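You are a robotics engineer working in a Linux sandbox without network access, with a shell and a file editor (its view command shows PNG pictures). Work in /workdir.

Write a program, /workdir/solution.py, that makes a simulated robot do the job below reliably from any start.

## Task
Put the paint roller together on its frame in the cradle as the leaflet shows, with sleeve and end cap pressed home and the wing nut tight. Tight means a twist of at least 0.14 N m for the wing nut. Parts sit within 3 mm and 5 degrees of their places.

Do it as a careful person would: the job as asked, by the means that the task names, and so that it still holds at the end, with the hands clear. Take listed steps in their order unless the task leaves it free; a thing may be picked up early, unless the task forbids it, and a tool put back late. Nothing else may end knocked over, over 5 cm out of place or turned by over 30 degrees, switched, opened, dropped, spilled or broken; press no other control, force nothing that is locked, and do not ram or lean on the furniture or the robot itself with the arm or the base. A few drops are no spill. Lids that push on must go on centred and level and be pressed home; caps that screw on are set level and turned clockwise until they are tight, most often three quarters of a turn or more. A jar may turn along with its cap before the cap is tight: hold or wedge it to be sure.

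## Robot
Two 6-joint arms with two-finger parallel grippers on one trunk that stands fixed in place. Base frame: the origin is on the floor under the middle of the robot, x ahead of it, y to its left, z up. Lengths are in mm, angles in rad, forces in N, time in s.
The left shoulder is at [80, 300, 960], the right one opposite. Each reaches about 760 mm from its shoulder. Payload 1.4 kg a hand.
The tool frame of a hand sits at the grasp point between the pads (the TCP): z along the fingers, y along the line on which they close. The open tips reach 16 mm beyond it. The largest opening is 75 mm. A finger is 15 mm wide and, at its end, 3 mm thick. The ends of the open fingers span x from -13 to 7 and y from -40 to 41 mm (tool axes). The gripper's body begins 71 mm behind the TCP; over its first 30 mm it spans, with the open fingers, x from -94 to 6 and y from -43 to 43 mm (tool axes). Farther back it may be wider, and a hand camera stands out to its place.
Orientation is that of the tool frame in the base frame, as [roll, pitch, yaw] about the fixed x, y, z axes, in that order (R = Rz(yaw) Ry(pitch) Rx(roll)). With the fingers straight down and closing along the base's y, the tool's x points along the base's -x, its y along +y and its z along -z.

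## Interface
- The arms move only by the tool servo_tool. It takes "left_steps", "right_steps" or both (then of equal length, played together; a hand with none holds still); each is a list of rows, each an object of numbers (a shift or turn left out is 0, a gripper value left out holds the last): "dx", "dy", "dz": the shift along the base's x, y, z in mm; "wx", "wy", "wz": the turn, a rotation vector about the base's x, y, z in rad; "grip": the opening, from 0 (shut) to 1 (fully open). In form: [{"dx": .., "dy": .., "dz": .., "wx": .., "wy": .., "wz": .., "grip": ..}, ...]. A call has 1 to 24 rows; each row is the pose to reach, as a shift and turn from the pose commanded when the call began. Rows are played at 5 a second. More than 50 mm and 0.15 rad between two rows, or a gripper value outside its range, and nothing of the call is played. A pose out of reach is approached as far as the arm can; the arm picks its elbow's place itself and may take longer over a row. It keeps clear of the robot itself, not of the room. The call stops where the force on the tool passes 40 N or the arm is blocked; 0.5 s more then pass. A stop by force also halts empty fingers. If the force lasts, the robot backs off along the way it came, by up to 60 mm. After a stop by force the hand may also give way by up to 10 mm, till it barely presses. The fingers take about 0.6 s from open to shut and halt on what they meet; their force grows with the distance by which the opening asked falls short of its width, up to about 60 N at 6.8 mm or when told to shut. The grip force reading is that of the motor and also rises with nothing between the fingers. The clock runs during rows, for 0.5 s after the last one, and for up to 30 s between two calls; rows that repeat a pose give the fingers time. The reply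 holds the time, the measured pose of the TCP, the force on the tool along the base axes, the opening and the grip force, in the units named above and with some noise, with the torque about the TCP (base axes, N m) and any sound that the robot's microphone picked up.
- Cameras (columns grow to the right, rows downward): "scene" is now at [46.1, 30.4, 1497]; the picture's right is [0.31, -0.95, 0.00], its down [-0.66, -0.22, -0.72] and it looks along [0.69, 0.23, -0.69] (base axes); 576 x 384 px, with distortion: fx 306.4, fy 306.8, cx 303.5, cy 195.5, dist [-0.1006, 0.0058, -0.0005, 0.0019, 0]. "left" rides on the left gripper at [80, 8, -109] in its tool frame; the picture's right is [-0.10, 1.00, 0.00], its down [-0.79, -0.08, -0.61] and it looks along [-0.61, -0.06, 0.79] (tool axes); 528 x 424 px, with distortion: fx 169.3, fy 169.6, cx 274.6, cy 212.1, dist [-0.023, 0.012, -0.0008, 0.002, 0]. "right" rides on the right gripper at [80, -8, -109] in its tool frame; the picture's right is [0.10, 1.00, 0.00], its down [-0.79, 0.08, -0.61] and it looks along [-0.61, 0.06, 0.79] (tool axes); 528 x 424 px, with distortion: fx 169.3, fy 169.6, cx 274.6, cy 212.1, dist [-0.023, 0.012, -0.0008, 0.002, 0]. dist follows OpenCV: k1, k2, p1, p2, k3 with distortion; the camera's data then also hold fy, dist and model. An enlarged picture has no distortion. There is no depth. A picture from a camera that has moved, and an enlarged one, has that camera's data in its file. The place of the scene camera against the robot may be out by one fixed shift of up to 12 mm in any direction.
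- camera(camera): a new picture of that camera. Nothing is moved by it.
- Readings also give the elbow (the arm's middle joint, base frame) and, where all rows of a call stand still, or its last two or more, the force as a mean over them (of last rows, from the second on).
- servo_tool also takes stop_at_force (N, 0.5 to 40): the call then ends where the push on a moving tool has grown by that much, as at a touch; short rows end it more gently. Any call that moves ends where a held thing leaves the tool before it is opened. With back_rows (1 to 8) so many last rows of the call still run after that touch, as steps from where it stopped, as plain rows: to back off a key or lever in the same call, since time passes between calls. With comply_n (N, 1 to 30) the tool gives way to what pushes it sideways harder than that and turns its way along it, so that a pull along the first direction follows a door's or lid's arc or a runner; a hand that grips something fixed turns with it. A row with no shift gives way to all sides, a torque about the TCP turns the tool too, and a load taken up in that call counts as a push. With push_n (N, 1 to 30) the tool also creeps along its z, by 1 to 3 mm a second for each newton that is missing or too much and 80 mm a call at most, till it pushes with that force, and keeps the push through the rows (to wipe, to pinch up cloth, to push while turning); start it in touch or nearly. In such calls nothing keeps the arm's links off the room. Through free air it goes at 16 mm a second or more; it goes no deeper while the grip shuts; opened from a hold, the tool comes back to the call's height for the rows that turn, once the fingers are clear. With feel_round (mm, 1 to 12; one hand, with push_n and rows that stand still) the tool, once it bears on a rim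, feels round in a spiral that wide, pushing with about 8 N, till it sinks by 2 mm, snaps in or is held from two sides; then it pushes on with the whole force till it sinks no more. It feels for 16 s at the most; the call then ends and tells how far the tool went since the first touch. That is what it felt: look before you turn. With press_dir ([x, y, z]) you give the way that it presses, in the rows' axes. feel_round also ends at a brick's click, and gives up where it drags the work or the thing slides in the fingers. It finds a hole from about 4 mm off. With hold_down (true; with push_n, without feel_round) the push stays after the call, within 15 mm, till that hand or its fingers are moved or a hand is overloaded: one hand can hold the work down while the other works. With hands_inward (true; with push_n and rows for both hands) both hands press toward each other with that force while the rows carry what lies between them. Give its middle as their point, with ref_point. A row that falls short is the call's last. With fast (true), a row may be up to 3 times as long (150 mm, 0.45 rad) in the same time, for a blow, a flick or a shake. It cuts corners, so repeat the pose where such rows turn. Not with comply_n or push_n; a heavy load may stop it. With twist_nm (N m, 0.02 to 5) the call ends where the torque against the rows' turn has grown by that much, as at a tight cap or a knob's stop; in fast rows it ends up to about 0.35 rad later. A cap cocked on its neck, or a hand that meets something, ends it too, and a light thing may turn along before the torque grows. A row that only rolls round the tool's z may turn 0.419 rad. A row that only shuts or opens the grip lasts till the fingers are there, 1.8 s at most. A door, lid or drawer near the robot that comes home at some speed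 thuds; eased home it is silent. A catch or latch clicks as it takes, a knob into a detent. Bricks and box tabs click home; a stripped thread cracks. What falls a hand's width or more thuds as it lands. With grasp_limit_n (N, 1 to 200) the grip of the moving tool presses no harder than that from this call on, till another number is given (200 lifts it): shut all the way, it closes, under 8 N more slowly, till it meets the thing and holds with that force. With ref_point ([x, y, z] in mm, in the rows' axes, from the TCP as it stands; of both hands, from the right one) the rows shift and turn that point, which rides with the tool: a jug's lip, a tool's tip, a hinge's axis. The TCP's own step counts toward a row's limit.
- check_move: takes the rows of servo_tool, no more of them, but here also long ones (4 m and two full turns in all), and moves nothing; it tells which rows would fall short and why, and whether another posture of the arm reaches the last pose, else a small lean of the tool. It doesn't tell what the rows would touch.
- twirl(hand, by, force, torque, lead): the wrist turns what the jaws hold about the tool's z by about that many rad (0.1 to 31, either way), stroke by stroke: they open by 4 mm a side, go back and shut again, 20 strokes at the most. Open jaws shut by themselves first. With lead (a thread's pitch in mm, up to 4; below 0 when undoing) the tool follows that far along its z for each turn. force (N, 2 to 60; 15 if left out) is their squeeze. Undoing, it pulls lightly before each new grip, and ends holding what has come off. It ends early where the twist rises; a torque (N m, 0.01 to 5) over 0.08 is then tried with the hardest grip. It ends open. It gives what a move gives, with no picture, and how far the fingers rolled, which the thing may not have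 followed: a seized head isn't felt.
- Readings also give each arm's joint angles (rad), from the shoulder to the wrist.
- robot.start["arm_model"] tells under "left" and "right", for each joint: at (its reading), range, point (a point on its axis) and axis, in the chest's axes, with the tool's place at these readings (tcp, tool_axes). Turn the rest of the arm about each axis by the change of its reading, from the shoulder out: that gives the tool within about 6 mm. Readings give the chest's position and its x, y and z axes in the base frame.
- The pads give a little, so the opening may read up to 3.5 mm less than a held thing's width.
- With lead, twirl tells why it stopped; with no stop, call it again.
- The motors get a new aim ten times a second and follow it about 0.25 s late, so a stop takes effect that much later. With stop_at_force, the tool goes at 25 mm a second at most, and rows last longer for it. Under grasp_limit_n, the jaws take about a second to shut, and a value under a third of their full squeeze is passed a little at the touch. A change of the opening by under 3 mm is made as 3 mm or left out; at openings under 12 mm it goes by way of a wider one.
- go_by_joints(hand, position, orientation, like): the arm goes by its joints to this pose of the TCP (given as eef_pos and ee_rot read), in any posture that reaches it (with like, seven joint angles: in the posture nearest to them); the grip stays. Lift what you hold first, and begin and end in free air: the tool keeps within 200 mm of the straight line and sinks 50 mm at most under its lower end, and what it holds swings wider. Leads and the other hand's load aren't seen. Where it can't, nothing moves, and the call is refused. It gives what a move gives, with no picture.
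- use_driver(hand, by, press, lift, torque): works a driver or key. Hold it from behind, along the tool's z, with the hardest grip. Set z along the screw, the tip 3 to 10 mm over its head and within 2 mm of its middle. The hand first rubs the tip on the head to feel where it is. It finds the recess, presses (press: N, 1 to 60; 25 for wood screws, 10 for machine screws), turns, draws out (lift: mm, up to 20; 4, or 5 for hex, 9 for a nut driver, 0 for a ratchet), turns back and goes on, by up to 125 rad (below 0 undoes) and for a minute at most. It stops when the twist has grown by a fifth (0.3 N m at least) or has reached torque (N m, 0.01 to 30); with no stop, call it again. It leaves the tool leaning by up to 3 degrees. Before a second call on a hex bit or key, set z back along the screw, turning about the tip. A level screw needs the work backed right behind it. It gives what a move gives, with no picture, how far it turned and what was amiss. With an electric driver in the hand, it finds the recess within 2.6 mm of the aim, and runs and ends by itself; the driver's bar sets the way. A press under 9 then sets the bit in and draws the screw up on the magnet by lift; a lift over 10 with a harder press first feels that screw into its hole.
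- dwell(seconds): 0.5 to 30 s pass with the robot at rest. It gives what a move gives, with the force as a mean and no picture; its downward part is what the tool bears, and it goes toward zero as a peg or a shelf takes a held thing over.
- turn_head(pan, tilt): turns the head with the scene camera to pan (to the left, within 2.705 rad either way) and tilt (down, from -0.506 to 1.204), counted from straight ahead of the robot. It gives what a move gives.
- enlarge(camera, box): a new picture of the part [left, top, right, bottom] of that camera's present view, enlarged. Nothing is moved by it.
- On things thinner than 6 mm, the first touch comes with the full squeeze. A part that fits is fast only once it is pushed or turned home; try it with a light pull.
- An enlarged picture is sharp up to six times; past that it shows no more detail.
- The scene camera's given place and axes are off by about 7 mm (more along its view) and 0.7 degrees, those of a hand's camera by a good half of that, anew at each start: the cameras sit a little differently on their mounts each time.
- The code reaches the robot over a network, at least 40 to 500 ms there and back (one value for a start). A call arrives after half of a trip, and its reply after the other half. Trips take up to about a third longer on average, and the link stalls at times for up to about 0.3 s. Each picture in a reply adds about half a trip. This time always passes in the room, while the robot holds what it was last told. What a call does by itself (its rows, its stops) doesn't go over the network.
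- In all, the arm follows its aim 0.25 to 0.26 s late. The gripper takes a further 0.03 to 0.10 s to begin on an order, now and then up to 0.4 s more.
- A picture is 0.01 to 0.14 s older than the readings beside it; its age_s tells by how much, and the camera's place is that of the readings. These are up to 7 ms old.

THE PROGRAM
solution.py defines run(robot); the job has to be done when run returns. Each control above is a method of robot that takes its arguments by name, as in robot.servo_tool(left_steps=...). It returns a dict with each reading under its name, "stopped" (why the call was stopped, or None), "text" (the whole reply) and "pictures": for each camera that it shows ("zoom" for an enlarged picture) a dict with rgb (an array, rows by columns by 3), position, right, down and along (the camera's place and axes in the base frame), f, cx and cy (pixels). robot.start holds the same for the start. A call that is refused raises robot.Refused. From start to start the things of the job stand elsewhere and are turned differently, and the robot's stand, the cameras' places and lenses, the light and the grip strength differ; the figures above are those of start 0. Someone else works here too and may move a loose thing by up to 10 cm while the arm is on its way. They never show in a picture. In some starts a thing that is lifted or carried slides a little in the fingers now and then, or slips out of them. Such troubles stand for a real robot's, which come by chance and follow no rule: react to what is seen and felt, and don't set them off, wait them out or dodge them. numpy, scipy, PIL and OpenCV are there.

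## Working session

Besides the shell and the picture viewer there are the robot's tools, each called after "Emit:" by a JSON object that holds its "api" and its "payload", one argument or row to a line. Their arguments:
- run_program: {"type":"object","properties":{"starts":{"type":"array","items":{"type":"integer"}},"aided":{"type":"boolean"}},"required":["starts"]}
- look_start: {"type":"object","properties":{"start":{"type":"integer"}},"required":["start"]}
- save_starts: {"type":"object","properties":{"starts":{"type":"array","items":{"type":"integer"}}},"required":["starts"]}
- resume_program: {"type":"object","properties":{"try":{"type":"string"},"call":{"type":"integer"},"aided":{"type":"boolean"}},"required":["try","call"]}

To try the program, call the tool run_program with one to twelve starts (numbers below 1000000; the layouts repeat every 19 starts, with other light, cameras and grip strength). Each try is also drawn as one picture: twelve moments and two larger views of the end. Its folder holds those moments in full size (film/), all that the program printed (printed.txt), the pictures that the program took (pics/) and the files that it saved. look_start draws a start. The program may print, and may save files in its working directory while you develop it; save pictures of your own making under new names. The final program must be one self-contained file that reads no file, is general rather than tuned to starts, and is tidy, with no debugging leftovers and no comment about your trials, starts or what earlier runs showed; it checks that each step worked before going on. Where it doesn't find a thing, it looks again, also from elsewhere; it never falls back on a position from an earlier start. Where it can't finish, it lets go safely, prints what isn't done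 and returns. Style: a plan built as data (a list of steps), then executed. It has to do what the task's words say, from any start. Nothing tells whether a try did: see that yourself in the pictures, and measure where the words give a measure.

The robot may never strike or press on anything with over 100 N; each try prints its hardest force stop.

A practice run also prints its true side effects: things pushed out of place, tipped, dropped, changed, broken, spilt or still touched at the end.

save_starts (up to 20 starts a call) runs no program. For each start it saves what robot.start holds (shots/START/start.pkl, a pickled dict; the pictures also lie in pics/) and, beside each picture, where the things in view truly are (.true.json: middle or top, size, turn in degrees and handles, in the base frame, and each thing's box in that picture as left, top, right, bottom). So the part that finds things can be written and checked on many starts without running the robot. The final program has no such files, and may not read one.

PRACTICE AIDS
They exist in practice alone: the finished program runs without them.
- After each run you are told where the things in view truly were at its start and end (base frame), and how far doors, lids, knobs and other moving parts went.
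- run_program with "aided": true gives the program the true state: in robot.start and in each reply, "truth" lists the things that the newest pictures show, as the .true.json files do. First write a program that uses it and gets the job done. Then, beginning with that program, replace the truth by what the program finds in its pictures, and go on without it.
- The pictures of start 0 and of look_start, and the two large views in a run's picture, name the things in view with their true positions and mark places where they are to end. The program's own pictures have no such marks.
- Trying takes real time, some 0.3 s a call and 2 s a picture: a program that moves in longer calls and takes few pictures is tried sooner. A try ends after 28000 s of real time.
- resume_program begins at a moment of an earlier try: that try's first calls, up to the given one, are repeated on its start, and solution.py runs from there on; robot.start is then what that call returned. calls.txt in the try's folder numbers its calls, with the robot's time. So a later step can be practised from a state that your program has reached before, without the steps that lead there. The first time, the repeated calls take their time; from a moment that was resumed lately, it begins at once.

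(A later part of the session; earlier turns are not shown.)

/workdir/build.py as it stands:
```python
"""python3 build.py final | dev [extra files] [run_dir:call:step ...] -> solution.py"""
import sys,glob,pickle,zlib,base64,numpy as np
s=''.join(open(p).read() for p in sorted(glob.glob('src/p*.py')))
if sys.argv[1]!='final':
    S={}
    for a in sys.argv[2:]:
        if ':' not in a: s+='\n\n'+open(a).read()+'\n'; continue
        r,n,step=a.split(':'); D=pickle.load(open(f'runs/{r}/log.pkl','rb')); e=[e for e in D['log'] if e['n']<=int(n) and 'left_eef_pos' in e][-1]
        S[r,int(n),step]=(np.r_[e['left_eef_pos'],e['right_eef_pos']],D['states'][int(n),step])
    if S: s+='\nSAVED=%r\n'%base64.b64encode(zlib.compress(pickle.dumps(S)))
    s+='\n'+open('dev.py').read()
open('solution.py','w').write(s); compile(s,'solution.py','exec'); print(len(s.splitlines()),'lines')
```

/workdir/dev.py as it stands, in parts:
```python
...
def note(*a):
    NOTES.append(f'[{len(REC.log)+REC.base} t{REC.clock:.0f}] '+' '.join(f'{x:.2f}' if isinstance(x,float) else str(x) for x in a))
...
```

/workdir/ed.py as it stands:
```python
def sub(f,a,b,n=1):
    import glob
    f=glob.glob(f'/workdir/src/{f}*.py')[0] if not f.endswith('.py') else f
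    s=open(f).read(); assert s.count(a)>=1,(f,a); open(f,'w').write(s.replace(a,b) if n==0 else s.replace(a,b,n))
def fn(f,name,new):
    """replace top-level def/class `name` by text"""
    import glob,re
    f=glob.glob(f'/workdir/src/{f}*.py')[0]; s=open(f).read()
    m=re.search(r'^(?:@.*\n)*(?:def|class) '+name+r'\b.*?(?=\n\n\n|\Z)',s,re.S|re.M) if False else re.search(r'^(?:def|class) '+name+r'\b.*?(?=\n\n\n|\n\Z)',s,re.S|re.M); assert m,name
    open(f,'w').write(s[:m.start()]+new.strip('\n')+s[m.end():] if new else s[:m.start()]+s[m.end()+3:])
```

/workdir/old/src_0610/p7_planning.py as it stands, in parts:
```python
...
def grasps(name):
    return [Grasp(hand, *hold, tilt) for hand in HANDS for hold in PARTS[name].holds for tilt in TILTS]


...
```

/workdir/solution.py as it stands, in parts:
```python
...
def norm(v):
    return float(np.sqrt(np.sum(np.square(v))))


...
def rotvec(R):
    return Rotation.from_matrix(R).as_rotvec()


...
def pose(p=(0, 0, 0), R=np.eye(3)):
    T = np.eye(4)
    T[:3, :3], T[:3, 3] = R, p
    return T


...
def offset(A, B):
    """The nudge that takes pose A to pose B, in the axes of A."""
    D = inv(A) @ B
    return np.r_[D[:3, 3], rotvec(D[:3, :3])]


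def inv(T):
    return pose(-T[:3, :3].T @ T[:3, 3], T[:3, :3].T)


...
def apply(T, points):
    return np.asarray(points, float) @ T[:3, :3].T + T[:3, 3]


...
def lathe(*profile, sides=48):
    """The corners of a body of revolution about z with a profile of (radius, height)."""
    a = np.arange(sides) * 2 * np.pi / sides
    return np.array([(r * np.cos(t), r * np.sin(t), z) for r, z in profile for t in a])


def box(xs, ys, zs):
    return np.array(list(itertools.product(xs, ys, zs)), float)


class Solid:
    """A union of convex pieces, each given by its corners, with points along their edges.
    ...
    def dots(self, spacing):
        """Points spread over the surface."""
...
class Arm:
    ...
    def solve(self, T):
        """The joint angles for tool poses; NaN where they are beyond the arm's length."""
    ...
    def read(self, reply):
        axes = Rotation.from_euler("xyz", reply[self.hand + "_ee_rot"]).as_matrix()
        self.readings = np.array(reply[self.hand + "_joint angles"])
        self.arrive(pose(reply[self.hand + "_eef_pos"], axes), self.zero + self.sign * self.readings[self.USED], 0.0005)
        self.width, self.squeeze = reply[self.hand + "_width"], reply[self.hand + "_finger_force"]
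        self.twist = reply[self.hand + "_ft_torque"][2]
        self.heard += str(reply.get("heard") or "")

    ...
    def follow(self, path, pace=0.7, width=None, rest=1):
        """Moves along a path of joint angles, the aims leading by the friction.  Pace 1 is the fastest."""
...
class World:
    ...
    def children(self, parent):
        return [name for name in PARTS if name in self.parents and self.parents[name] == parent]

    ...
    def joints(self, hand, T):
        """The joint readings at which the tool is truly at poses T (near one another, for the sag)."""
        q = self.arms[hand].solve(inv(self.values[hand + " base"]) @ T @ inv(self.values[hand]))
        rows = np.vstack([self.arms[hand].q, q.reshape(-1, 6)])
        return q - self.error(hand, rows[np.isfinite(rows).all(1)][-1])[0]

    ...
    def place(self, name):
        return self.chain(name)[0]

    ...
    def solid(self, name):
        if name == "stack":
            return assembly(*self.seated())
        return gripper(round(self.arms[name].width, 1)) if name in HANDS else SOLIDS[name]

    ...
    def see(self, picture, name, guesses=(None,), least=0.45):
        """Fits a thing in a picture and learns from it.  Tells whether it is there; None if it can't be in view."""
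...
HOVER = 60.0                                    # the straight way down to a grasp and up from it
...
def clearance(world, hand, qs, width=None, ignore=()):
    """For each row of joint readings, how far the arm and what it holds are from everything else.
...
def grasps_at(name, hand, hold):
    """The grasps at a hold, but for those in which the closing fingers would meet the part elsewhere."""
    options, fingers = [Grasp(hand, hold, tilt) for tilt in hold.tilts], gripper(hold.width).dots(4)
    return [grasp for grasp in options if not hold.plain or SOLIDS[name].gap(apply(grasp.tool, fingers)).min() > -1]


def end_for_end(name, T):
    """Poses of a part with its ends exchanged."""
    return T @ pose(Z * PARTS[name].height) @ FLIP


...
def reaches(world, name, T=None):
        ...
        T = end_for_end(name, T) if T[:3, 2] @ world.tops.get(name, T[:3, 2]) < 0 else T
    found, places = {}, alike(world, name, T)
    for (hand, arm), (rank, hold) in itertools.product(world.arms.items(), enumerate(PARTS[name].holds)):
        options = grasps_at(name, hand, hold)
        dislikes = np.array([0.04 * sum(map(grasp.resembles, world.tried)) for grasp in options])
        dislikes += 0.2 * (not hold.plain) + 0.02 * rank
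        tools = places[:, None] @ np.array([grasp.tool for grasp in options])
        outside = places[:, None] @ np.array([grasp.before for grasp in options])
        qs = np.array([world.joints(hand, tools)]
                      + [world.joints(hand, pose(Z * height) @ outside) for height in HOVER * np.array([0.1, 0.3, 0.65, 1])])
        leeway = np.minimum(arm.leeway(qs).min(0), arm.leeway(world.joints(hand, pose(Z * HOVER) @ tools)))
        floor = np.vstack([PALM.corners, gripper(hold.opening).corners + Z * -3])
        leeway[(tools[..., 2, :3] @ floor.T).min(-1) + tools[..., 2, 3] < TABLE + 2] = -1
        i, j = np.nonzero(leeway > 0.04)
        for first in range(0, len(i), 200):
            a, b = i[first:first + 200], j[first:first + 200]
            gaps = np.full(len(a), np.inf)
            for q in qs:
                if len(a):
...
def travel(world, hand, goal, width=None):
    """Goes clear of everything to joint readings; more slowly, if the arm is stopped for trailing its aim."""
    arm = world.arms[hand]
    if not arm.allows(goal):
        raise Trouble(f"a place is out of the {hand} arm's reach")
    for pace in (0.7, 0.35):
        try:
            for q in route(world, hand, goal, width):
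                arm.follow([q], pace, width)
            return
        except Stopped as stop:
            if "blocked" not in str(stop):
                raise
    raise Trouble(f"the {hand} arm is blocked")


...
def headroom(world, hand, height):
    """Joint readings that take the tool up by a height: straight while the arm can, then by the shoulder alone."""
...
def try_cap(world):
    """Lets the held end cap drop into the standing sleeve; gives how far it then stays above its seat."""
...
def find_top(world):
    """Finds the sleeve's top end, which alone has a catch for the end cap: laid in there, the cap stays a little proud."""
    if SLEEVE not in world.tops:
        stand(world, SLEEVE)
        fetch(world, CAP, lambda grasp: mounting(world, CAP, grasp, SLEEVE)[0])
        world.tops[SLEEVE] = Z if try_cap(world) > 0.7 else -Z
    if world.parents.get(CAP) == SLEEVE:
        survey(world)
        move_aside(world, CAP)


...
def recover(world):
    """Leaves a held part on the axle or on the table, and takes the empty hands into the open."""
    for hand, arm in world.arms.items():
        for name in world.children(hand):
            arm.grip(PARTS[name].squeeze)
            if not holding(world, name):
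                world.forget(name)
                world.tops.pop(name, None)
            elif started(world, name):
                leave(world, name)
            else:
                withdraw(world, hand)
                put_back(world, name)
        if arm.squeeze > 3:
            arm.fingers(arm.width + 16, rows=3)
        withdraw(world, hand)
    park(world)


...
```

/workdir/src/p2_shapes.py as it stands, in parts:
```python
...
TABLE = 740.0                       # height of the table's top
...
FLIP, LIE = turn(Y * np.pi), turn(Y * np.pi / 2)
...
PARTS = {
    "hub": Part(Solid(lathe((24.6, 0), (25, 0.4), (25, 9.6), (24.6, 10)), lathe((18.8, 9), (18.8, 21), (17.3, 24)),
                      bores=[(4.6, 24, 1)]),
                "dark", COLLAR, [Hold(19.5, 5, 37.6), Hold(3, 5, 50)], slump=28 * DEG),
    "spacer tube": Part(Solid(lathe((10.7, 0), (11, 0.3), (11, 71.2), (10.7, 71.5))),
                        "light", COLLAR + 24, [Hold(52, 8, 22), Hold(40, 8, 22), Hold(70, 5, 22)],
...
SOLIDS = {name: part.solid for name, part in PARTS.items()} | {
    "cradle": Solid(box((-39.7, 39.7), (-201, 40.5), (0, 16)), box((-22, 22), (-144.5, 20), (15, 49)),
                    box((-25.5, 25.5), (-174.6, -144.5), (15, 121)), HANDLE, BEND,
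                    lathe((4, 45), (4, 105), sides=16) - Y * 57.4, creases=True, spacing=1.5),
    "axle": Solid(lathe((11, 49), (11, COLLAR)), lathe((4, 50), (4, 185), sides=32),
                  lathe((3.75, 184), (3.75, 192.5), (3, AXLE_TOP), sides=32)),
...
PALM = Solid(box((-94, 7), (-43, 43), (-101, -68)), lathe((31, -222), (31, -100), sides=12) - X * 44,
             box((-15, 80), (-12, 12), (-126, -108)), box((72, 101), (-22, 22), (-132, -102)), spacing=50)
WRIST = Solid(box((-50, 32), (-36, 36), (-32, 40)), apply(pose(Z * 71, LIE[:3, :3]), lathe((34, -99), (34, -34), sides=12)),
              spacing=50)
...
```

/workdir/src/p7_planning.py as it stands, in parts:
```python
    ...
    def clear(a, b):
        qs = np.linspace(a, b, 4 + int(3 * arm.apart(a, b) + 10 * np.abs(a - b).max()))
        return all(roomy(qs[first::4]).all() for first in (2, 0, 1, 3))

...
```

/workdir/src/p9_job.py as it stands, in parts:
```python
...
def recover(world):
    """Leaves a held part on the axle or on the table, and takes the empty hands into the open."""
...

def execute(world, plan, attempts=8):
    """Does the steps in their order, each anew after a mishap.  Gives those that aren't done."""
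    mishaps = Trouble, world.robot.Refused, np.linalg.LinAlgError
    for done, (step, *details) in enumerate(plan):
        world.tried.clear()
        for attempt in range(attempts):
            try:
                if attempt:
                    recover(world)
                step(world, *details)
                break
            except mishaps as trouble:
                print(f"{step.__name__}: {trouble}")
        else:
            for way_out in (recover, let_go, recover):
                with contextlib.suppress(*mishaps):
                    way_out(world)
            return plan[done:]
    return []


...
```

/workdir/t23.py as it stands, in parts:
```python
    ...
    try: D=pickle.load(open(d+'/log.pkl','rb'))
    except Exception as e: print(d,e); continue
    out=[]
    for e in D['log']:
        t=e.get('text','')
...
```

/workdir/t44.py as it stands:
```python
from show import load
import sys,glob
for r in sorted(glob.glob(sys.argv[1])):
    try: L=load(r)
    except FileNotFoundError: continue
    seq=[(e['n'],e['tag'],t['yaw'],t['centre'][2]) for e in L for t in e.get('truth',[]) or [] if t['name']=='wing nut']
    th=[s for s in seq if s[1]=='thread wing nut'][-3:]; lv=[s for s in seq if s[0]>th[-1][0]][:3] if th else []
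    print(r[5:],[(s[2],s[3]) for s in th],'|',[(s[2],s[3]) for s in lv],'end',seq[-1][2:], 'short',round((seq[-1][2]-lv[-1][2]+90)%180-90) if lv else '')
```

```bash
cd /workdir; grep -h PROUD runs/04[4-7]_*/notes.txt | awk '{print $4, $NF}' | sort -n | tr '\n' ';'; echo; grep -h -E "TROUBLE" runs/04[67]_*/notes.txt | sed 's/^\[[^]]*\] //' | cut -c1-90 | sed 's/row [0-9]*/row N/' | sort | uniq -c | sort -rn; for f in src/p*; do awk -v f=$f 'length>120 {print f":"FNR": "$0}' $f; done
```

```text
-0.19 180;-0.17 180;-0.16 180;-0.13 180;-0.08 180;0.03 180;0.07 180;0.16 180;0.17 180;0.19 180;0.19 180;0.27 180;0.34 180;0.53 180;1.32 0;1.32 0;1.36 0;1.38 0;1.43 0;1.44 0;1.46 0;1.49 0;1.54 0;1.56 0;1.67 0;1.67 0;1.71 0;1.73 0;1.73 0;1.85 0;
      6 TROUBLE the end cap isn't seen
      6 TROUBLE stopped in row N (left hand): the held thing left the tool; the commanded pose is 
      3 TROUBLE the end cap hasn't dropped into the sleeve
      2 TROUBLE the wing nut isn't where it was
      2 TROUBLE the wing nut has moved
      2 TROUBLE the end cap isn't seen in the hand
      2 TROUBLE the end cap and the sleeve aren't where they should be
      2 TROUBLE the bush isn't seen in the hand
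      2 TROUBLE stopped in row N (left hand): the held thing left the tool; the commanded pose is
      2 TROUBLE a place is out of the right arm's reach
      1 TROUBLE the sleeve isn't where it was
      1 TROUBLE the right forearm leant on something, up to 4 N
      1 TROUBLE the end cap isn't down on the axle
      1 TROUBLE the end cap has moved
      1 TROUBLE stopped in row N (right hand): the held thing left the tool; the commanded pose is
      1 TROUBLE stopped in row N (left hand): the force on the tool passed its limit at 40 N (the 
src/p2_shapes.py:123:     return Solid(*SOLIDS["axle"].pieces, *[piece + Z * PARTS[name].seat for name in names for piece in SOLIDS[name].pieces])
src/p2_shapes.py:140: WRIST = Solid(box((-50, 32), (-36, 36), (-32, 40)), apply(pose(Z * 71, LIE[:3, :3]), lathe((34, -99), (34, -34), sides=12)),
src/p2_shapes.py:143:          2: Solid(box((-90, 40), (-45, 45), (-40, 60)), np.vstack([box((-90, -25), (-32, 32), [30]), box((-40, 32), (-32, 32), [240])]),
src/p3_vision.py:50:             sides = [cv2.warpAffine(across, np.array([[1, 0, k * c], [0, 1, k * s]]), tuple(self.size)) for k in (-1, 1)]
src/p3_vision.py:156:             self.nudge = cov @ np.linalg.solve(np.eye(6) + self.information @ cov, self.pull + self.information @ self.nudge)
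src/p5_world.py:183:         found = [(SOLIDS[other], self.place(other), 0.7) for other in SOLIDS if other in self.values and other not in own]
src/p6_survey.py:78:     return world.see(picture, "leaflet", [(None, pose((x, y, TABLE)), [22, 22, 0, 0, 0.01, 0.12]) for x in xs for y in ys])
src/p7_planning.py:36:     clouds = [solid.dots(spacing) @ T[:, :3, :3].transpose(0, 2, 1) + T[:, None, :3, 3] for solid, T, spacing, _ in body]
src/p7_planning.py:133:     return np.concatenate([spun, end_for_end(name, spun)]) if PARTS[name].reversible and name not in world.tops else spun
src/p7_planning.py:149:                       + [world.joints(hand, pose(Z * height) @ outside) for height in HOVER * np.array([0.1, 0.3, 0.65, 1])])
src/p7_planning.py:187:     """How a grasp puts a part on the axle or in the sleeve: the merit, the heading, and the lowest height it gets to."""
src/p8_skills.py:36:     """Joint angles that raise or lower the tool by the shoulder alone, which keeps it on a truer line than all would."""
src/p8_skills.py:201:     world.grasps[name] = min(grasps_at(name, hand, hold), key=lambda grasp: norm(offset(inv(grasp.tool), world.values[name])[3:]))
src/p9_job.py:117:     """Finds the sleeve's top end, which alone has a catch for the end cap: laid in there, the cap stays a little proud."""
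src/p9_job.py:151:     """Presses a part with two fingertips, this far apart, harder each time till it has snapped and is seen to be down."""
```

```bash
cd /workdir; cat > e53.py <<'E'
from ed import *
sub('p2','''    return Solid(*SOLIDS["axle"].pieces, *[piece + Z * PARTS[name].seat for name in names for piece in SOLIDS[name].pieces])
''','''    seated = [piece + Z * PARTS[name].seat for name in names for piece in SOLIDS[name].pieces]
    return Solid(*SOLIDS["axle"].pieces, *seated)
''')
s=open('src/p2_shapes.py').read(); i=s.index('WRIST = Solid'); 
open('src/p2_shapes.py','w').write(s[:i]+'''WRIST = Solid(box((-50, 32), (-36, 36), (-32, 40)),
              apply(pose(Z * 71) @ LIE, lathe((34, -99), (34, -34), sides=12)), spacing=50)
FOREARM = Solid(box((-90, 40), (-45, 45), (-40, 60)),
                np.vstack([box((-90, -25), (-32, 32), [30]), box((-40, 32), (-32, 32), [240])]), spacing=50)
UPPER_ARM = Solid(box((-45, 45), (-45, 45), (60, 305)), spacing=50)
LIMBS = {1: UPPER_ARM, 2: FOREARM, 3: WRIST, 6: PALM}               # by the link that each rides on
''')
sub('p3','''            sides = [cv2.warpAffine(across, np.array([[1, 0, k * c], [0, 1, k * s]]), tuple(self.size)) for k in (-1, 1)]
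''','''            sides = [cv2.warpAffine(across, np.c_[np.eye(2), [k * c, k * s]], tuple(self.size)) for k in (-1, 1)]
''')
sub('p3','''            self.nudge = cov @ np.linalg.solve(np.eye(6) + self.information @ cov, self.pull + self.information @ self.nudge)
''','''            gain = cov @ np.linalg.inv(np.eye(6) + self.information @ cov)
            self.nudge = gain @ (self.pull + self.information @ self.nudge)
''')
sub('p5','''        found = [(SOLIDS[other], self.place(other), 0.7) for other in SOLIDS if other in self.values and other not in own]
''','''        found = [(solid, self.place(thing), 0.7) for thing, solid in SOLIDS.items()
                 if thing in self.values and thing not in own]
''')
sub('p6','''    return world.see(picture, "leaflet", [(None, pose((x, y, TABLE)), [22, 22, 0, 0, 0.01, 0.12]) for x in xs for y in ys])
''','''    guesses = [(None, pose((x, y, TABLE)), [22, 22, 0, 0, 0.01, 0.12]) for x in xs for y in ys]
    return world.see(picture, "leaflet", guesses)
''')
sub('p7','''    clouds = [solid.dots(spacing) @ T[:, :3, :3].transpose(0, 2, 1) + T[:, None, :3, 3] for solid, T, spacing, _ in body]
''','''    clouds = [solid.dots(spacing) @ T[:, :3, :3].swapaxes(1, 2) + T[:, None, :3, 3] for solid, T, spacing, _ in body]
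''')
sub('p7','''    return np.concatenate([spun, end_for_end(name, spun)]) if PARTS[name].reversible and name not in world.tops else spun
''','''    either_way = PARTS[name].reversible and name not in world.tops
    return np.concatenate([spun, end_for_end(name, spun)]) if either_way else spun
''')
sub('p7','''        qs = np.array([world.joints(hand, tools)]
                      + [world.joints(hand, pose(Z * height) @ outside) for height in HOVER * np.array([0.1, 0.3, 0.65, 1])])
''','''        way_in = [tools] + [pose(Z * HOVER * share) @ outside for share in (0.1, 0.3, 0.65, 1)]
        qs = np.array([world.joints(hand, poses) for poses in way_in])
''')
sub('p7','"""How a grasp puts a part on the axle or in the sleeve: the merit, the heading, and the lowest height it gets to."""','"""How a grasp puts a part on the axle or in the sleeve: the merit, the heading and the lowest height reached."""')
sub('p8','"""Joint angles that raise or lower the tool by the shoulder alone, which keeps it on a truer line than all would."""','"""Joint angles that raise or lower the tool by the shoulder alone, which keeps it on a true line."""')
sub('p8','''    world.grasps[name] = min(grasps_at(name, hand, hold), key=lambda grasp: norm(offset(inv(grasp.tool), world.values[name])[3:]))
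''','''    world.grasps[name] = min(grasps_at(name, hand, hold),
                             key=lambda grasp: norm(rotvec((grasp.tool @ world.values[name])[:3, :3])))
''')
sub('p9','''"""Finds the sleeve's top end, which alone has a catch for the end cap: laid in there, the cap stays a little proud."""''','''"""Finds the sleeve's top end, which alone has a catch for the end cap: laid in there, the cap stays proud."""''')
sub('p9','try_cap(world) > 0.7','try_cap(world) > 0.85')
sub('p9','"""Presses a part with two fingertips, this far apart, harder each time till it has snapped and is seen to be down."""','"""Presses a part with two fingertips, this far apart, harder each time till it snaps and is seen to be down."""')
sub('p8','''    arm = world.arms[hand]
    if world.table is not None:
        qs = np.vstack([arm.q, headroom(world, hand, 200)])
        best = np.argmax(np.minimum(clearance(world, hand, qs), 35))
        if best:
            arm.follow(qs[1:best + 1], 0.4)
''','''    arm = world.arms[hand]
    qs = np.vstack([arm.q, headroom(world, hand, 200)])
    best = np.argmax(np.minimum(clearance(world, hand, qs), 35))
    if best:
        arm.follow(qs[1:best + 1], 0.4)
''')
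sub('p9','''into the open."""
    for hand, arm in world.arms.items():
        for name in world.children(hand):
            arm.grip''','''into the open."""
    if world.table is None:
        return
    for hand, arm in world.arms.items():
        for name in world.children(hand):
            arm.grip''')
E
python3 e53.py; python3 build.py final; awk 'length>120' solution.py | wc -l; cat t13.py; time python3 t13.py "range(0,19,6)" 2>&1 | cut -c1-200
```

```text
2152 lines
0
exec(open('lib.py').read())
LEAF={0:(86,81),1:(73,56),3:(110,13),4:(107,-71),5:(141,23),6:(114,31),7:(146,-95),8:(120,25),10:(155,22),12:(143,-34),13:(154,56),14:(154,-59)}
def true_world(st):
    w=World(Still(start_of(st))); tr=truth_of(st); c=np.array(tr['roller frame']['centre'])+[0,100,0]; c[2]=740
    w.put('cradle',None,pose(c),np.zeros(6)); w.put('axle','cradle',np.eye(4),np.zeros(6)); w.table=c[:2]+[[-247,-410],[375,492]]
    w.put('leaflet',None,pose(c+[*LEAF.get(st,(140,0)),0]),np.zeros(6))
    for n,p in PARTS.items():
        t=tr[TN[n]]; T=p.rests()[1 if t['tilt']>45 else 0][0]; T=turn(Z*(t['yaw']-90)*DEG)@T; mid=apply(T,Z*p.height/2)
        w.put(n,None,pose(np.r_[(t['centre']-mid)[:2],740])@T,np.zeros(6))
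    for h,y in (('left',1),('right',-1)): w.arms[h].q=w.arms[h].solve(pose((230,y*320,1010),lean(0,20*DEG)))
    return w
def sh(n,g): return f"{n[:4]} {g.hand[0]}{PARTS[n].holds.index(g.hold)} b{g.tilt/DEG:.0f}"
if __name__=='__main__':
  for st in eval(sys.argv[1]):
    w=true_world(st); print(st,w.place('axle')[:2,3],end=': ')
    for n,p in PARTS.items():
        t0=time.time()
        try:
            tk=reaches(w,n); g,_,S=choose(w,n); m=mounting(w,n,g)
            print(f"{sh(n,g)} m{tk[g][0]:.2f}",f"+{m[0]:.2f} drop{m[2]-p.seat:.0f}" if S is None else f'STAGE {angle(S[:3,2],Z)/DEG:.0f}',f'{time.time()-t0:.0f}s',end=' | ',flush=True)
        except Trouble as e: print(n,'FAIL',end=' | ')
        w.put(n,'axle',pose(Z*p.seat),np.zeros(6))
    print()
0 [660.  93.]: hub l0 b52 m0.37 +0.20 drop0 1s | spac l0 b56 m0.55 +0.20 drop0 3s | slee l0 b136 m0.52 STAGE 180 3s | end  l0 b52 m0.48 +0.19 drop3 1s | bush l0 b48 m0.38 +0.04 drop3 8s | wing l4 b136
6 [560.  43.]: hub l0 b48 m0.51 +0.19 drop0 1s | spac r0 b52 m0.55 +0.20 drop0 3s | slee l0 b88 m0.53 +0.19 drop0 2s | end  r0 b48 m0.55 +0.19 drop3 1s | bush l0 b36 m0.39 +0.19 drop0 1s | wing l0 b-9
12 [510.  93.]: hub l0 b48 m0.52 +0.20 drop0 1s | spac l0 b28 m0.55 +0.20 drop0 6s | slee l0 b80 m0.51 +0.20 drop0 3s | end  l0 b28 m0.55 +0.20 drop0 2s | bush FAIL | wing l0 b104 m0.37 STAGE 90 1s | 
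18 [560.  -7.]: hub r0 b48 m0.55 +0.20 drop0 1s | spac l0 b48 m0.55 +0.20 drop0 1s | slee l0 b88 m0.51 +0.20 drop0 3s | end  r0 b44 m0.55 +0.19 drop3 1s | bush r0 b40 m0.39 +0.20 drop0 1s | wing r0 b-
real	0m59.950s
user	1m16.097s
sys	0m2.511s
```

```bash
cd /workdir; python3 - <<'E'
from ed import *
fn('p9','execute','''
def execute(world, plan, attempts=8):
    """Does the steps in their order, each anew after a mishap of any kind.  Gives those that aren't done."""
    for done, (step, *details) in enumerate(plan):
        world.tried.clear()
        for attempt in range(attempts):
            try:
                if attempt:
                    recover(world)
                step(world, *details)
                break
            except Exception as mishap:
                print(f"{step.__name__}: {mishap}")
        else:
            for way_out in (recover, let_go, recover):
                with contextlib.suppress(Exception):
                    way_out(world)
            return plan[done:]
    return []
''')
sub('dev.py','''        except Trouble as e:
            if not hasattr(e,'said'): e.said=1; note('TROUBLE',e)
''','''        except Exception as e:
            if not hasattr(e,'said'): e.said=1; note('TROUBLE',e if isinstance(e,Trouble) else traceback.format_exc())
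''')
E
python3 build.py dev; rm -rf old/src_1140; cp -r src old/src_1140
```

```text
2250 lines
```

Emit:
{"api": "run_program", "payload": {
  "starts": [39,41,42,43,44,45,51,52,55,56,57,69],
  "aided": true
}}

```text
start 39: the program ran to its end; ended at 1064 s after 649 calls; force stops 0; side effects: none; picture: runs/048_start39/film.png
truly, at the start (base frame, mm): roller hub middle [501.0, 89.0, 752.0], turned 46.0 degrees; spacer tube middle [515.0, 360.0, 776.0], turned 132.0 degrees; brass bush middle [498.0, -17.0, 744.0], turned 103.0 degrees; roller sleeve middle [475.0, 237.0, 768.0], turned 65.0 degrees; roller end cap middle [539.0, -135.0, 753.0], turned -18.0 degrees; wing nut middle [384.0, -145.0, 749.0], turned 72.0 degrees; paint stirring stick middle [498.0, -590.0, 912.0], turned -93.0 degrees; roller frame middle [610.0, -7.0, 846.0], turned -90.0 degrees; paint roller leaflet middle [779.0, 137.0, 873.0], turned -92.0 degrees
truly, at the end (base frame, mm): roller hub middle [610.0, 94.0, 805.0], turned 57.0 degrees; spacer tube middle [610.0, 94.0, 853.0], turned 102.0 degrees; brass bush middle [610.0, 94.0, 920.0], turned 125.0 degrees; roller sleeve middle [610.0, 94.0, 853.0], turned 33.0 degrees; roller end cap middle [610.0, 94.0, 902.0], turned 11.0 degrees; wing nut middle [610.0, 95.0, 936.0], turned 126.0 degrees; paint stirring stick middle [498.0, -590.0, 912.0], turned -93.0 degrees
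truly, parts that move: desk fan speed dial turns from 0 (shut) to 120 (open) degrees: 0 at the start, 0 to 0 on the way, 0 at the end
The roller is assembled and its wing nut is tight.
calls 649 pics 222 clock 1061.4 real 1277

start 41: the program ran to its end; ended at 1080 s after 648 calls; force stops 0; side effects: none; picture: runs/048_start41/film.png
truly, at the start (base frame, mm): roller hub middle [508.0, 154.0, 752.0], turned -104.0 degrees; spacer tube middle [478.0, 230.0, 776.0], turned -55.0 degrees; brass bush middle [495.0, -22.0, 744.0], turned 39.0 degrees; roller sleeve middle [620.0, 377.0, 768.0], turned 106.0 degrees; roller end cap middle [553.0, 252.0, 753.0], turned -20.0 degrees; wing nut middle [453.0, 65.0, 749.0], turned -125.0 degrees; paint stirring stick middle [498.0, -590.0, 912.0], turned -93.0 degrees; roller frame middle [610.0, -7.0, 846.0], turned -90.0 degrees; paint roller leaflet middle [795.0, 90.0, 873.0], turned -93.0 degrees
truly, at the end (base frame, mm): roller hub middle [610.0, 95.0, 805.0], turned -135.0 degrees; spacer tube middle [610.0, 95.0, 853.0], turned -90.0 degrees; brass bush middle [610.0, 95.0, 920.0], turned 49.0 degrees; roller sleeve middle [610.0, 95.0, 853.0], turned -116.0 degrees; roller end cap middle [610.0, 95.0, 902.0], turned -37.0 degrees; wing nut middle [610.0, 95.0, 936.0], turned 126.0 degrees; paint stirring stick middle [498.0, -590.0, 912.0], turned -93.0 degrees
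truly, parts that move: desk fan speed dial turns from 0 (shut) to 120 (open) degrees: 0 at the start, 0 to 0 on the way, 0 at the end
find_top: the sleeve isn't where it was
find_top: stopped in row 10 (left hand): the held thing left the tool; the commanded pose is now the measured one
The roller is assembled and its wing nut is tight.
calls 648 pics 228 clock 1077.6 real 1316

start 42: the program ran to its end; ended at 1247 s after 652 calls; force stops 0; side effects: none; picture: runs/048_start42/film.png
truly, at the start (base frame, mm): roller hub middle [407.0, 146.0, 752.0], turned 66.0 degrees; spacer tube middle [540.0, 285.0, 776.0], turned -116.0 degrees; brass bush middle [415.0, -44.0, 744.0], turned -29.0 degrees; roller sleeve middle [401.0, 276.0, 768.0], turned -174.0 degrees; roller end cap middle [388.0, -121.0, 753.0], turned 49.0 degrees; wing nut middle [460.0, -130.0, 749.0], turned -175.0 degrees; roller frame middle [560.0, 43.0, 846.0], turned -90.0 degrees; paint stirring stick middle [448.0, -540.0, 912.0], turned -93.0 degrees; desk fan speed dial middle [687.0, -442.0, 957.0], turned to 0.0 degrees (shut 0.0, open 120.0); top left paint counter drawer middle [576.0, -560.0, 779.0], slid to 0.0 (shut 0.0, open 475.0); desk fan middle [753.0, -418.0, 1109.0], turned -70.0 degrees; paint roller leaflet middle [772.0, 64.0, 873.0], turned -89.0 degrees
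truly, at the end (base frame, mm): roller hub middle [560.0, 146.0, 805.0], turned 62.0 degrees; spacer tube middle [560.0, 146.0, 853.0], turned -111.0 degrees; brass bush middle [560.0, 146.0, 920.0], turned -5.0 degrees; roller sleeve middle [560.0, 146.0, 853.0], turned -100.0 degrees; roller end cap middle [560.0, 146.0, 902.0], turned 55.0 degrees; wing nut middle [560.0, 145.0, 936.0], turned 129.0 degrees; paint stirring stick middle [448.0, -540.0, 912.0], turned -93.0 degrees
truly, parts that move: desk fan speed dial turns from 0 (shut) to 120 (open) degrees: 0 at the start, 0 to 0 on the way, 0 at the end; top left paint counter drawer slides from 0 (shut) to 475 (open) mm: 0 at the start, 0 to 0 on the way, 0 at the end
The roller is assembled and its wing nut is tight.
calls 652 pics 233 clock 1243.2 real 1428

start 43: the program ran to its end; ended at 1402 s after 786 calls; force stops 1, the hardest at 40 N; side effects: none; picture: runs/048_start43/film.png
truly, at the start (base frame, mm): roller hub middle [542.0, 243.0, 752.0], turned -74.0 degrees; spacer tube middle [555.0, 123.0, 776.0], turned -132.0 degrees; brass bush middle [493.0, -376.0, 744.0], turned 124.0 degrees; roller sleeve middle [690.0, -32.0, 768.0], turned 166.0 degrees; roller end cap middle [478.0, -168.0, 753.0], turned -143.0 degrees; wing nut middle [508.0, -291.0, 749.0], turned 107.0 degrees; roller frame middle [610.0, -157.0, 846.0], turned -90.0 degrees
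truly, at the end (base frame, mm): roller hub middle [610.0, -54.0, 805.0], turned -118.0 degrees; brass bush middle [610.0, -54.0, 920.0], turned 164.0 degrees; roller sleeve middle [610.0, -54.0, 853.0], turned 175.0 degrees; roller end cap middle [610.0, -54.0, 902.0], turned -144.0 degrees; wing nut middle [610.0, -55.0, 936.0], turned 116.0 degrees; roller frame middle [610.0, -157.0, 846.0], turned -90.0 degrees
truly, parts that move: desk fan speed dial turns from 0 (shut) to 120 (open) degrees: 0 at the start, 0 to 0 on the way, 0 at the end; top left paint counter drawer slides from 0 (shut) to 475 (open) mm: 0 at the start, 0 to 0 on the way, 0 at the end; second left paint counter drawer slides from 0 (shut) to 475 (open) mm: 0 at the start, 0 to 0 on the way, 0 at the end; desk fan vanes turns from 0 (shut) to 180 (open) degrees: 0 at the start, 0 to 0 on the way, 0 at the end
The roller is assembled and its wing nut is tight.
calls 786 pics 259 clock 1398.7 real 1611

start 44: the program ran to its end; ended at 1221 s after 719 calls; force stops 0; side effects: none; picture: runs/048_start44/film.png
truly, at the start (base frame, mm): roller hub middle [554.0, 176.0, 752.0], turned 119.0 degrees; spacer tube middle [442.0, 204.0, 776.0], turned -82.0 degrees; brass bush middle [414.0, -190.0, 744.0], turned -79.0 degrees; roller sleeve middle [458.0, 338.0, 768.0], turned -130.0 degrees; roller end cap middle [468.0, -127.0, 753.0], turned -61.0 degrees; wing nut middle [461.0, 150.0, 749.0], turned -88.0 degrees; roller frame middle [560.0, -57.0, 846.0], turned -90.0 degrees; paint stirring stick middle [448.0, -640.0, 912.0], turned -93.0 degrees; desk fan speed dial middle [687.0, -542.0, 957.0], turned to 0.0 degrees (shut 0.0, open 120.0); top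 left paint counter drawer middle [576.0, -660.0, 779.0], slid to 0.0 (shut 0.0, open 475.0); paint roller leaflet middle [756.0, 76.0, 873.0], turned -97.0 degrees; desk fan middle [753.0, -518.0, 1109.0], turned -70.0 degrees
truly, at the end (base frame, mm): roller hub middle [560.0, 45.0, 805.0], turned 63.0 degrees; spacer tube middle [560.0, 45.0, 853.0], turned -110.0 degrees; brass bush middle [560.0, 45.0, 920.0], turned -44.0 degrees; roller sleeve middle [560.0, 45.0, 853.0], turned 113.0 degrees; roller end cap middle [560.0, 45.0, 902.0], turned -8.0 degrees; wing nut middle [560.0, 45.0, 936.0], turned 63.0 degrees; paint stirring stick middle [448.0, -640.0, 912.0], turned -93.0 degrees; roller frame middle [560.0, -57.0, 846.0], turned -90.0 degrees
truly, parts that move: desk fan speed dial turns from 0 (shut) to 120 (open) degrees: 0 at the start, 0 to 0 on the way, 0 at the end; top left paint counter drawer slides from 0 (shut) to 475 (open) mm: 0 at the start, 0 to 0 on the way, 0 at the end
mount: the wing nut isn't where it was
mount: the wing nut has moved
The roller is assembled and its wing nut is tight.
calls 719 pics 246 clock 1218.5 real 1404

start 45: the program ran to its end; ended at 1432 s after 755 calls; force stops 0; side effects: none; picture: runs/048_start45/film.png
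truly, at the start (base frame, mm): roller hub middle [682.0, 114.0, 752.0], turned -96.0 degrees; spacer tube middle [556.0, 353.0, 776.0], turned 25.0 degrees; brass bush middle [538.0, 119.0, 744.0], turned -49.0 degrees; roller sleeve middle [559.0, 208.0, 768.0], turned 6.0 degrees; roller end cap middle [470.0, -165.0, 753.0], turned -28.0 degrees; wing nut middle [482.0, -9.0, 749.0], turned 116.0 degrees; roller frame middle [610.0, -57.0, 846.0], turned -90.0 degrees; paint stirring stick middle [498.0, -640.0, 912.0], turned -93.0 degrees; desk fan speed dial middle [737.0, -542.0, 957.0], turned to 0.0 degrees (shut 0.0, open 120.0); top left paint counter drawer middle [626.0, -660.0, 779.0], slid to 0.0 (shut 0.0, open 475.0)
truly, at the end (base frame, mm): roller hub middle [610.0, 46.0, 805.0], turned -123.0 degrees; spacer tube middle [610.0, 46.0, 853.0], turned -9.0 degrees; brass bush middle [610.0, 46.0, 920.0], turned -55.0 degrees; roller sleeve middle [610.0, 46.0, 853.0], turned -118.0 degrees; roller end cap middle [610.0, 46.0, 902.0], turned -1.0 degrees; wing nut middle [610.0, 45.0, 936.0], turned -115.0 degrees; paint stirring stick middle [498.0, -640.0, 912.0], turned -93.0 degrees
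truly, parts that move: desk fan speed dial turns from 0 (shut) to 120 (open) degrees: 0 at the start, 0 to 0 on the way, 0 at the end; top left paint counter drawer slides from 0 (shut) to 475 (open) mm: 0 at the start, 0 to 0 on the way, 0 at the end
find_top: stopped in row 6 (left hand): the held thing left the tool; the commanded pose is now the measured one
find_top: stopped in row 6 (left hand): the held thing left the tool; the commanded pose is now the measured one
mount: stopped in row 6 (right hand): the held thing left the tool; the commanded pose is now the measured one
tighten: stopped in row 6 (left hand): the held thing left the tool; the commanded pose is now the measured one
The roller is assembled and its wing nut is tight.
calls 755 pics 262 clock 1428.9 real 1562

start 51: the program ran to its end; ended at 1070 s after 684 calls; force stops 0; side effects: none; picture: runs/048_start51/film.png
truly, at the start (base frame, mm): roller hub middle [324.0, -154.0, 752.0], turned 106.0 degrees; spacer tube middle [589.0, 93.0, 776.0], turned -59.0 degrees; brass bush middle [413.0, -57.0, 744.0], turned 25.0 degrees; roller sleeve middle [461.0, 225.0, 768.0], turned -79.0 degrees; roller end cap middle [343.0, -35.0, 753.0], turned 61.0 degrees; wing nut middle [464.0, -387.0, 749.0], turned 142.0 degrees; roller frame middle [510.0, -157.0, 846.0], turned -90.0 degrees; desk fan speed dial middle [637.0, -642.0, 957.0], turned to 0.0 degrees (shut 0.0, open 120.0)
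truly, at the end (base frame, mm): roller hub middle [510.0, -54.0, 805.0], turned 126.0 degrees; brass bush middle [510.0, -54.0, 920.0], turned 15.0 degrees; roller sleeve middle [510.0, -54.0, 853.0], turned 134.0 degrees; roller end cap middle [510.0, -54.0, 902.0], turned 59.0 degrees; wing nut middle [510.0, -55.0, 936.0], turned 120.0 degrees; roller frame middle [510.0, -157.0, 846.0], turned -90.0 degrees
truly, parts that move: desk fan speed dial turns from 0 (shut) to 120 (open) degrees: 0 at the start, 0 to 0 on the way, 0 at the end; top left paint counter drawer slides from 0 (shut) to 475 (open) mm: 0 at the start, 0 to 0 on the way, 0 at the end; second left paint counter drawer slides from 0 (shut) to 475 (open) mm: 0 at the start, 0 to 0 on the way, 0 at the end
The roller is assembled and its wing nut is tight.
calls 684 pics 239 clock 1068.8 real 1353

start 52: the program ran to its end; ended at 1306 s after 693 calls; force stops 0; side effects: none; picture: runs/048_start52/film.png
truly, at the start (base frame, mm): roller hub middle [389.0, 49.0, 752.0], turned 48.0 degrees; spacer tube middle [642.0, -48.0, 776.0], turned -101.0 degrees; brass bush middle [438.0, -251.0, 744.0], turned -134.0 degrees; roller sleeve middle [611.0, 156.0, 768.0], turned 36.0 degrees; roller end cap middle [494.0, 254.0, 753.0], turned -12.0 degrees; wing nut middle [508.0, 24.0, 749.0], turned 96.0 degrees; roller frame middle [560.0, -57.0, 846.0], turned -90.0 degrees; desk fan speed dial middle [687.0, -542.0, 957.0], turned to 0.0 degrees (shut 0.0, open 120.0); top left paint counter drawer middle [576.0, -660.0, 779.0], slid to 0.0 (shut 0.0, open 475.0); desk fan middle [753.0, -518.0, 1109.0], turned -70.0 degrees
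truly, at the end (base frame, mm): roller hub middle [560.0, 45.0, 805.0], turned 61.0 degrees; spacer tube middle [560.0, 45.0, 853.0], turned -57.0 degrees; brass bush middle [560.0, 45.0, 920.0], turned -107.0 degrees; roller sleeve middle [560.0, 45.0, 853.0], turned -149.0 degrees; roller end cap middle [560.0, 45.0, 902.0], turned -16.0 degrees; wing nut middle [560.0, 45.0, 936.0], turned 126.0 degrees; paint stirring stick middle [448.0, -640.0, 912.0], turned -93.0 degrees; roller frame middle [560.0, -57.0, 846.0], turned -90.0 degrees
truly, parts that move: desk fan speed dial turns from 0 (shut) to 120 (open) degrees: 0 at the start, 0 to 0 on the way, 0 at the end; top left paint counter drawer slides from 0 (shut) to 475 (open) mm: 0 at the start, 0 to 0 on the way, 0 at the end; second left paint counter drawer slides from 0 (shut) to 475 (open) mm: 0 at the start, 0 to 0 on the way, 0 at the end
The roller is assembled and its wing nut is tight.
calls 693 pics 247 clock 1302.9 real 1491

start 55: the program ran to its end; ended at 1100 s after 678 calls; force stops 0; side effects: none; picture: runs/048_start55/film.png
truly, at the start (base frame, mm): roller hub middle [417.0, -4.0, 752.0], turned -169.0 degrees; spacer tube middle [546.0, 75.0, 776.0], turned -155.0 degrees; brass bush middle [487.0, -270.0, 744.0], turned 93.0 degrees; roller sleeve middle [433.0, 278.0, 768.0], turned -114.0 degrees; roller end cap middle [367.0, -128.0, 753.0], turned 56.0 degrees; wing nut middle [451.0, -173.0, 749.0], turned 119.0 degrees; roller frame middle [560.0, -107.0, 846.0], turned -90.0 degrees; desk fan speed dial middle [687.0, -592.0, 957.0], turned to 0.0 degrees (shut 0.0, open 120.0); paint roller leaflet middle [777.0, 106.0, 873.0], turned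 -82.0 degrees
truly, at the end (base frame, mm): roller hub middle [560.0, -4.0, 805.0], turned -157.0 degrees; spacer tube middle [561.0, -5.0, 853.0], turned -165.0 degrees; brass bush middle [560.0, -4.0, 920.0], turned 118.0 degrees; roller sleeve middle [560.0, -4.0, 853.0], turned -176.0 degrees; roller end cap middle [560.0, -4.0, 902.0], turned 72.0 degrees; wing nut middle [560.0, -5.0, 936.0], turned 59.0 degrees; roller frame middle [560.0, -107.0, 846.0], turned -90.0 degrees; paint stirring stick middle [448.0, -690.0, 912.0], turned -93.0 degrees
truly, parts that move: desk fan speed dial turns from 0 (shut) to 120 (open) degrees: 0 at the start, 0 to 0 on the way, 0 at the end; top left paint counter drawer slides from 0 (shut) to 475 (open) mm: 0 at the start, 0 to 0 on the way, 0 at the end
find_top: the sleeve isn't where it was
The roller is assembled and its wing nut is tight.
calls 678 pics 249 clock 1098.7 real 1447

start 56: the program ran to its end; ended at 1452 s after 810 calls; force stops 0; side effects: none; picture: runs/048_start56/film.png
truly, at the start (base frame, mm): roller hub middle [421.0, 61.0, 752.0], turned -132.0 degrees; spacer tube middle [695.0, 302.0, 776.0], turned 4.0 degrees; brass bush middle [372.0, 150.0, 744.0], turned -66.0 degrees; roller sleeve middle [517.0, 163.0, 768.0], turned 171.0 degrees; roller end cap middle [402.0, -225.0, 753.0], turned 148.0 degrees; wing nut middle [478.0, -47.0, 749.0], turned 45.0 degrees; roller frame middle [560.0, -107.0, 846.0], turned -90.0 degrees; paint stirring stick middle [448.0, -690.0, 912.0], turned -93.0 degrees; desk fan speed dial middle [687.0, -592.0, 957.0], turned to 0.0 degrees (shut 0.0, open 120.0)
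truly, at the end (base frame, mm): roller hub middle [560.0, -5.0, 805.0], turned -156.0 degrees; spacer tube middle [560.0, -5.0, 853.0], turned -37.0 degrees; brass bush middle [560.0, -5.0, 920.0], turned -96.0 degrees; roller sleeve middle [560.0, -5.0, 853.0], turned -177.0 degrees; roller end cap middle [560.0, -5.0, 902.0], turned -168.0 degrees; wing nut middle [560.0, -5.0, 936.0], turned 60.0 degrees; roller frame middle [560.0, -107.0, 846.0], turned -90.0 degrees; paint stirring stick middle [448.0, -690.0, 912.0], turned -93.0 degrees
truly, parts that move: desk fan speed dial turns from 0 (shut) to 120 (open) degrees: 0 at the start, 0 to 0 on the way, 0 at the end
find_top: the sleeve isn't where it was
mount: the end cap isn't where it was
The roller is assembled and its wing nut is tight.
calls 810 pics 279 clock 1448.7 real 1669

start 57: the program ran to its end; ended at 1228 s after 807 calls; force stops 0; side effects: none; picture: runs/048_start57/film.png
truly, at the start (base frame, mm): roller hub middle [463.0, -45.0, 752.0], turned -159.0 degrees; spacer tube middle [452.0, 207.0, 776.0], turned 96.0 degrees; brass bush middle [500.0, -109.0, 744.0], turned 44.0 degrees; roller sleeve middle [603.0, 357.0, 768.0], turned 129.0 degrees; roller end cap middle [505.0, 101.0, 753.0], turned -31.0 degrees; wing nut middle [597.0, -27.0, 749.0], turned 149.0 degrees; paint stirring stick middle [548.0, -590.0, 912.0], turned -93.0 degrees; roller frame middle [660.0, -7.0, 846.0], turned -90.0 degrees
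truly, at the end (base frame, mm): roller hub middle [660.0, 96.0, 805.0], turned -140.0 degrees; spacer tube middle [660.0, 96.0, 853.0], turned 64.0 degrees; brass bush middle [660.0, 96.0, 921.0], turned 59.0 degrees; roller sleeve middle [660.0, 96.0, 853.0], turned -99.0 degrees; roller end cap middle [660.0, 96.0, 903.0], turned 29.0 degrees; wing nut middle [660.0, 95.0, 936.0], turned 127.0 degrees; paint stirring stick middle [548.0, -590.0, 912.0], turned -93.0 degrees
find_top: stopped in row 6 (left hand): the held thing left the tool; the commanded pose is now the measured one
mount: stopped in row 6 (left hand): the held thing left the tool; the commanded pose is now the measured one
The roller is assembled and its wing nut is tight.
calls 807 pics 269 clock 1226.4 real 1473

start 69: the program ran to its end; ended at 1260 s after 694 calls; force stops 0; side effects: none; picture: runs/048_start69/film.png
truly, at the start (base frame, mm): roller hub middle [543.0, 191.0, 752.0], turned 159.0 degrees; spacer tube middle [405.0, -122.0, 776.0], turned -15.0 degrees; brass bush middle [584.0, 55.0, 744.0], turned -179.0 degrees; roller sleeve middle [347.0, 230.0, 768.0], turned 1.0 degrees; roller end cap middle [379.0, 57.0, 753.0], turned -82.0 degrees; wing nut middle [358.0, 136.0, 749.0], turned 97.0 degrees; roller frame middle [510.0, -7.0, 846.0], turned -90.0 degrees; paint stirring stick middle [398.0, -590.0, 912.0], turned -93.0 degrees; desk fan speed dial middle [637.0, -492.0, 957.0], turned to 0.0 degrees (shut 0.0, open 120.0); paint roller leaflet middle [737.0, 64.0, 873.0], turned -83.0 degrees; desk fan middle [703.0, -468.0, 1109.0], turned -70.0 degrees; top left paint counter drawer middle [526.0, -610.0, 779.0], slid to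 0.0 (shut 0.0, open 475.0)
truly, at the end (base frame, mm): roller hub middle [511.0, 95.0, 805.0], turned 174.0 degrees; spacer tube middle [511.0, 95.0, 853.0], turned -1.0 degrees; brass bush middle [510.0, 95.0, 920.0], turned 164.0 degrees; roller sleeve middle [511.0, 95.0, 853.0], turned 161.0 degrees; roller end cap middle [511.0, 95.0, 902.0], turned -102.0 degrees; wing nut middle [510.0, 95.0, 936.0], turned 64.0 degrees; paint stirring stick middle [398.0, -590.0, 912.0], turned -93.0 degrees; roller frame middle [510.0, -7.0, 846.0], turned -90.0 degrees; desk fan speed dial middle [637.0, -492.0, 957.0], turned to 0.0 degrees (shut 0.0, open 120.0)
truly, parts that move: desk fan speed dial turns from 0 (shut) to 120 (open) degrees: 0 at the start, 0 to 0 on the way, 0 at the end; top left paint counter drawer slides from 0 (shut) to 475 (open) mm: 0 at the start, 0 to 0 on the way, 0 at the end
find_top: the end cap has moved
The roller is assembled and its wing nut is tight.
calls 694 pics 249 clock 1257.4 real 1501
```

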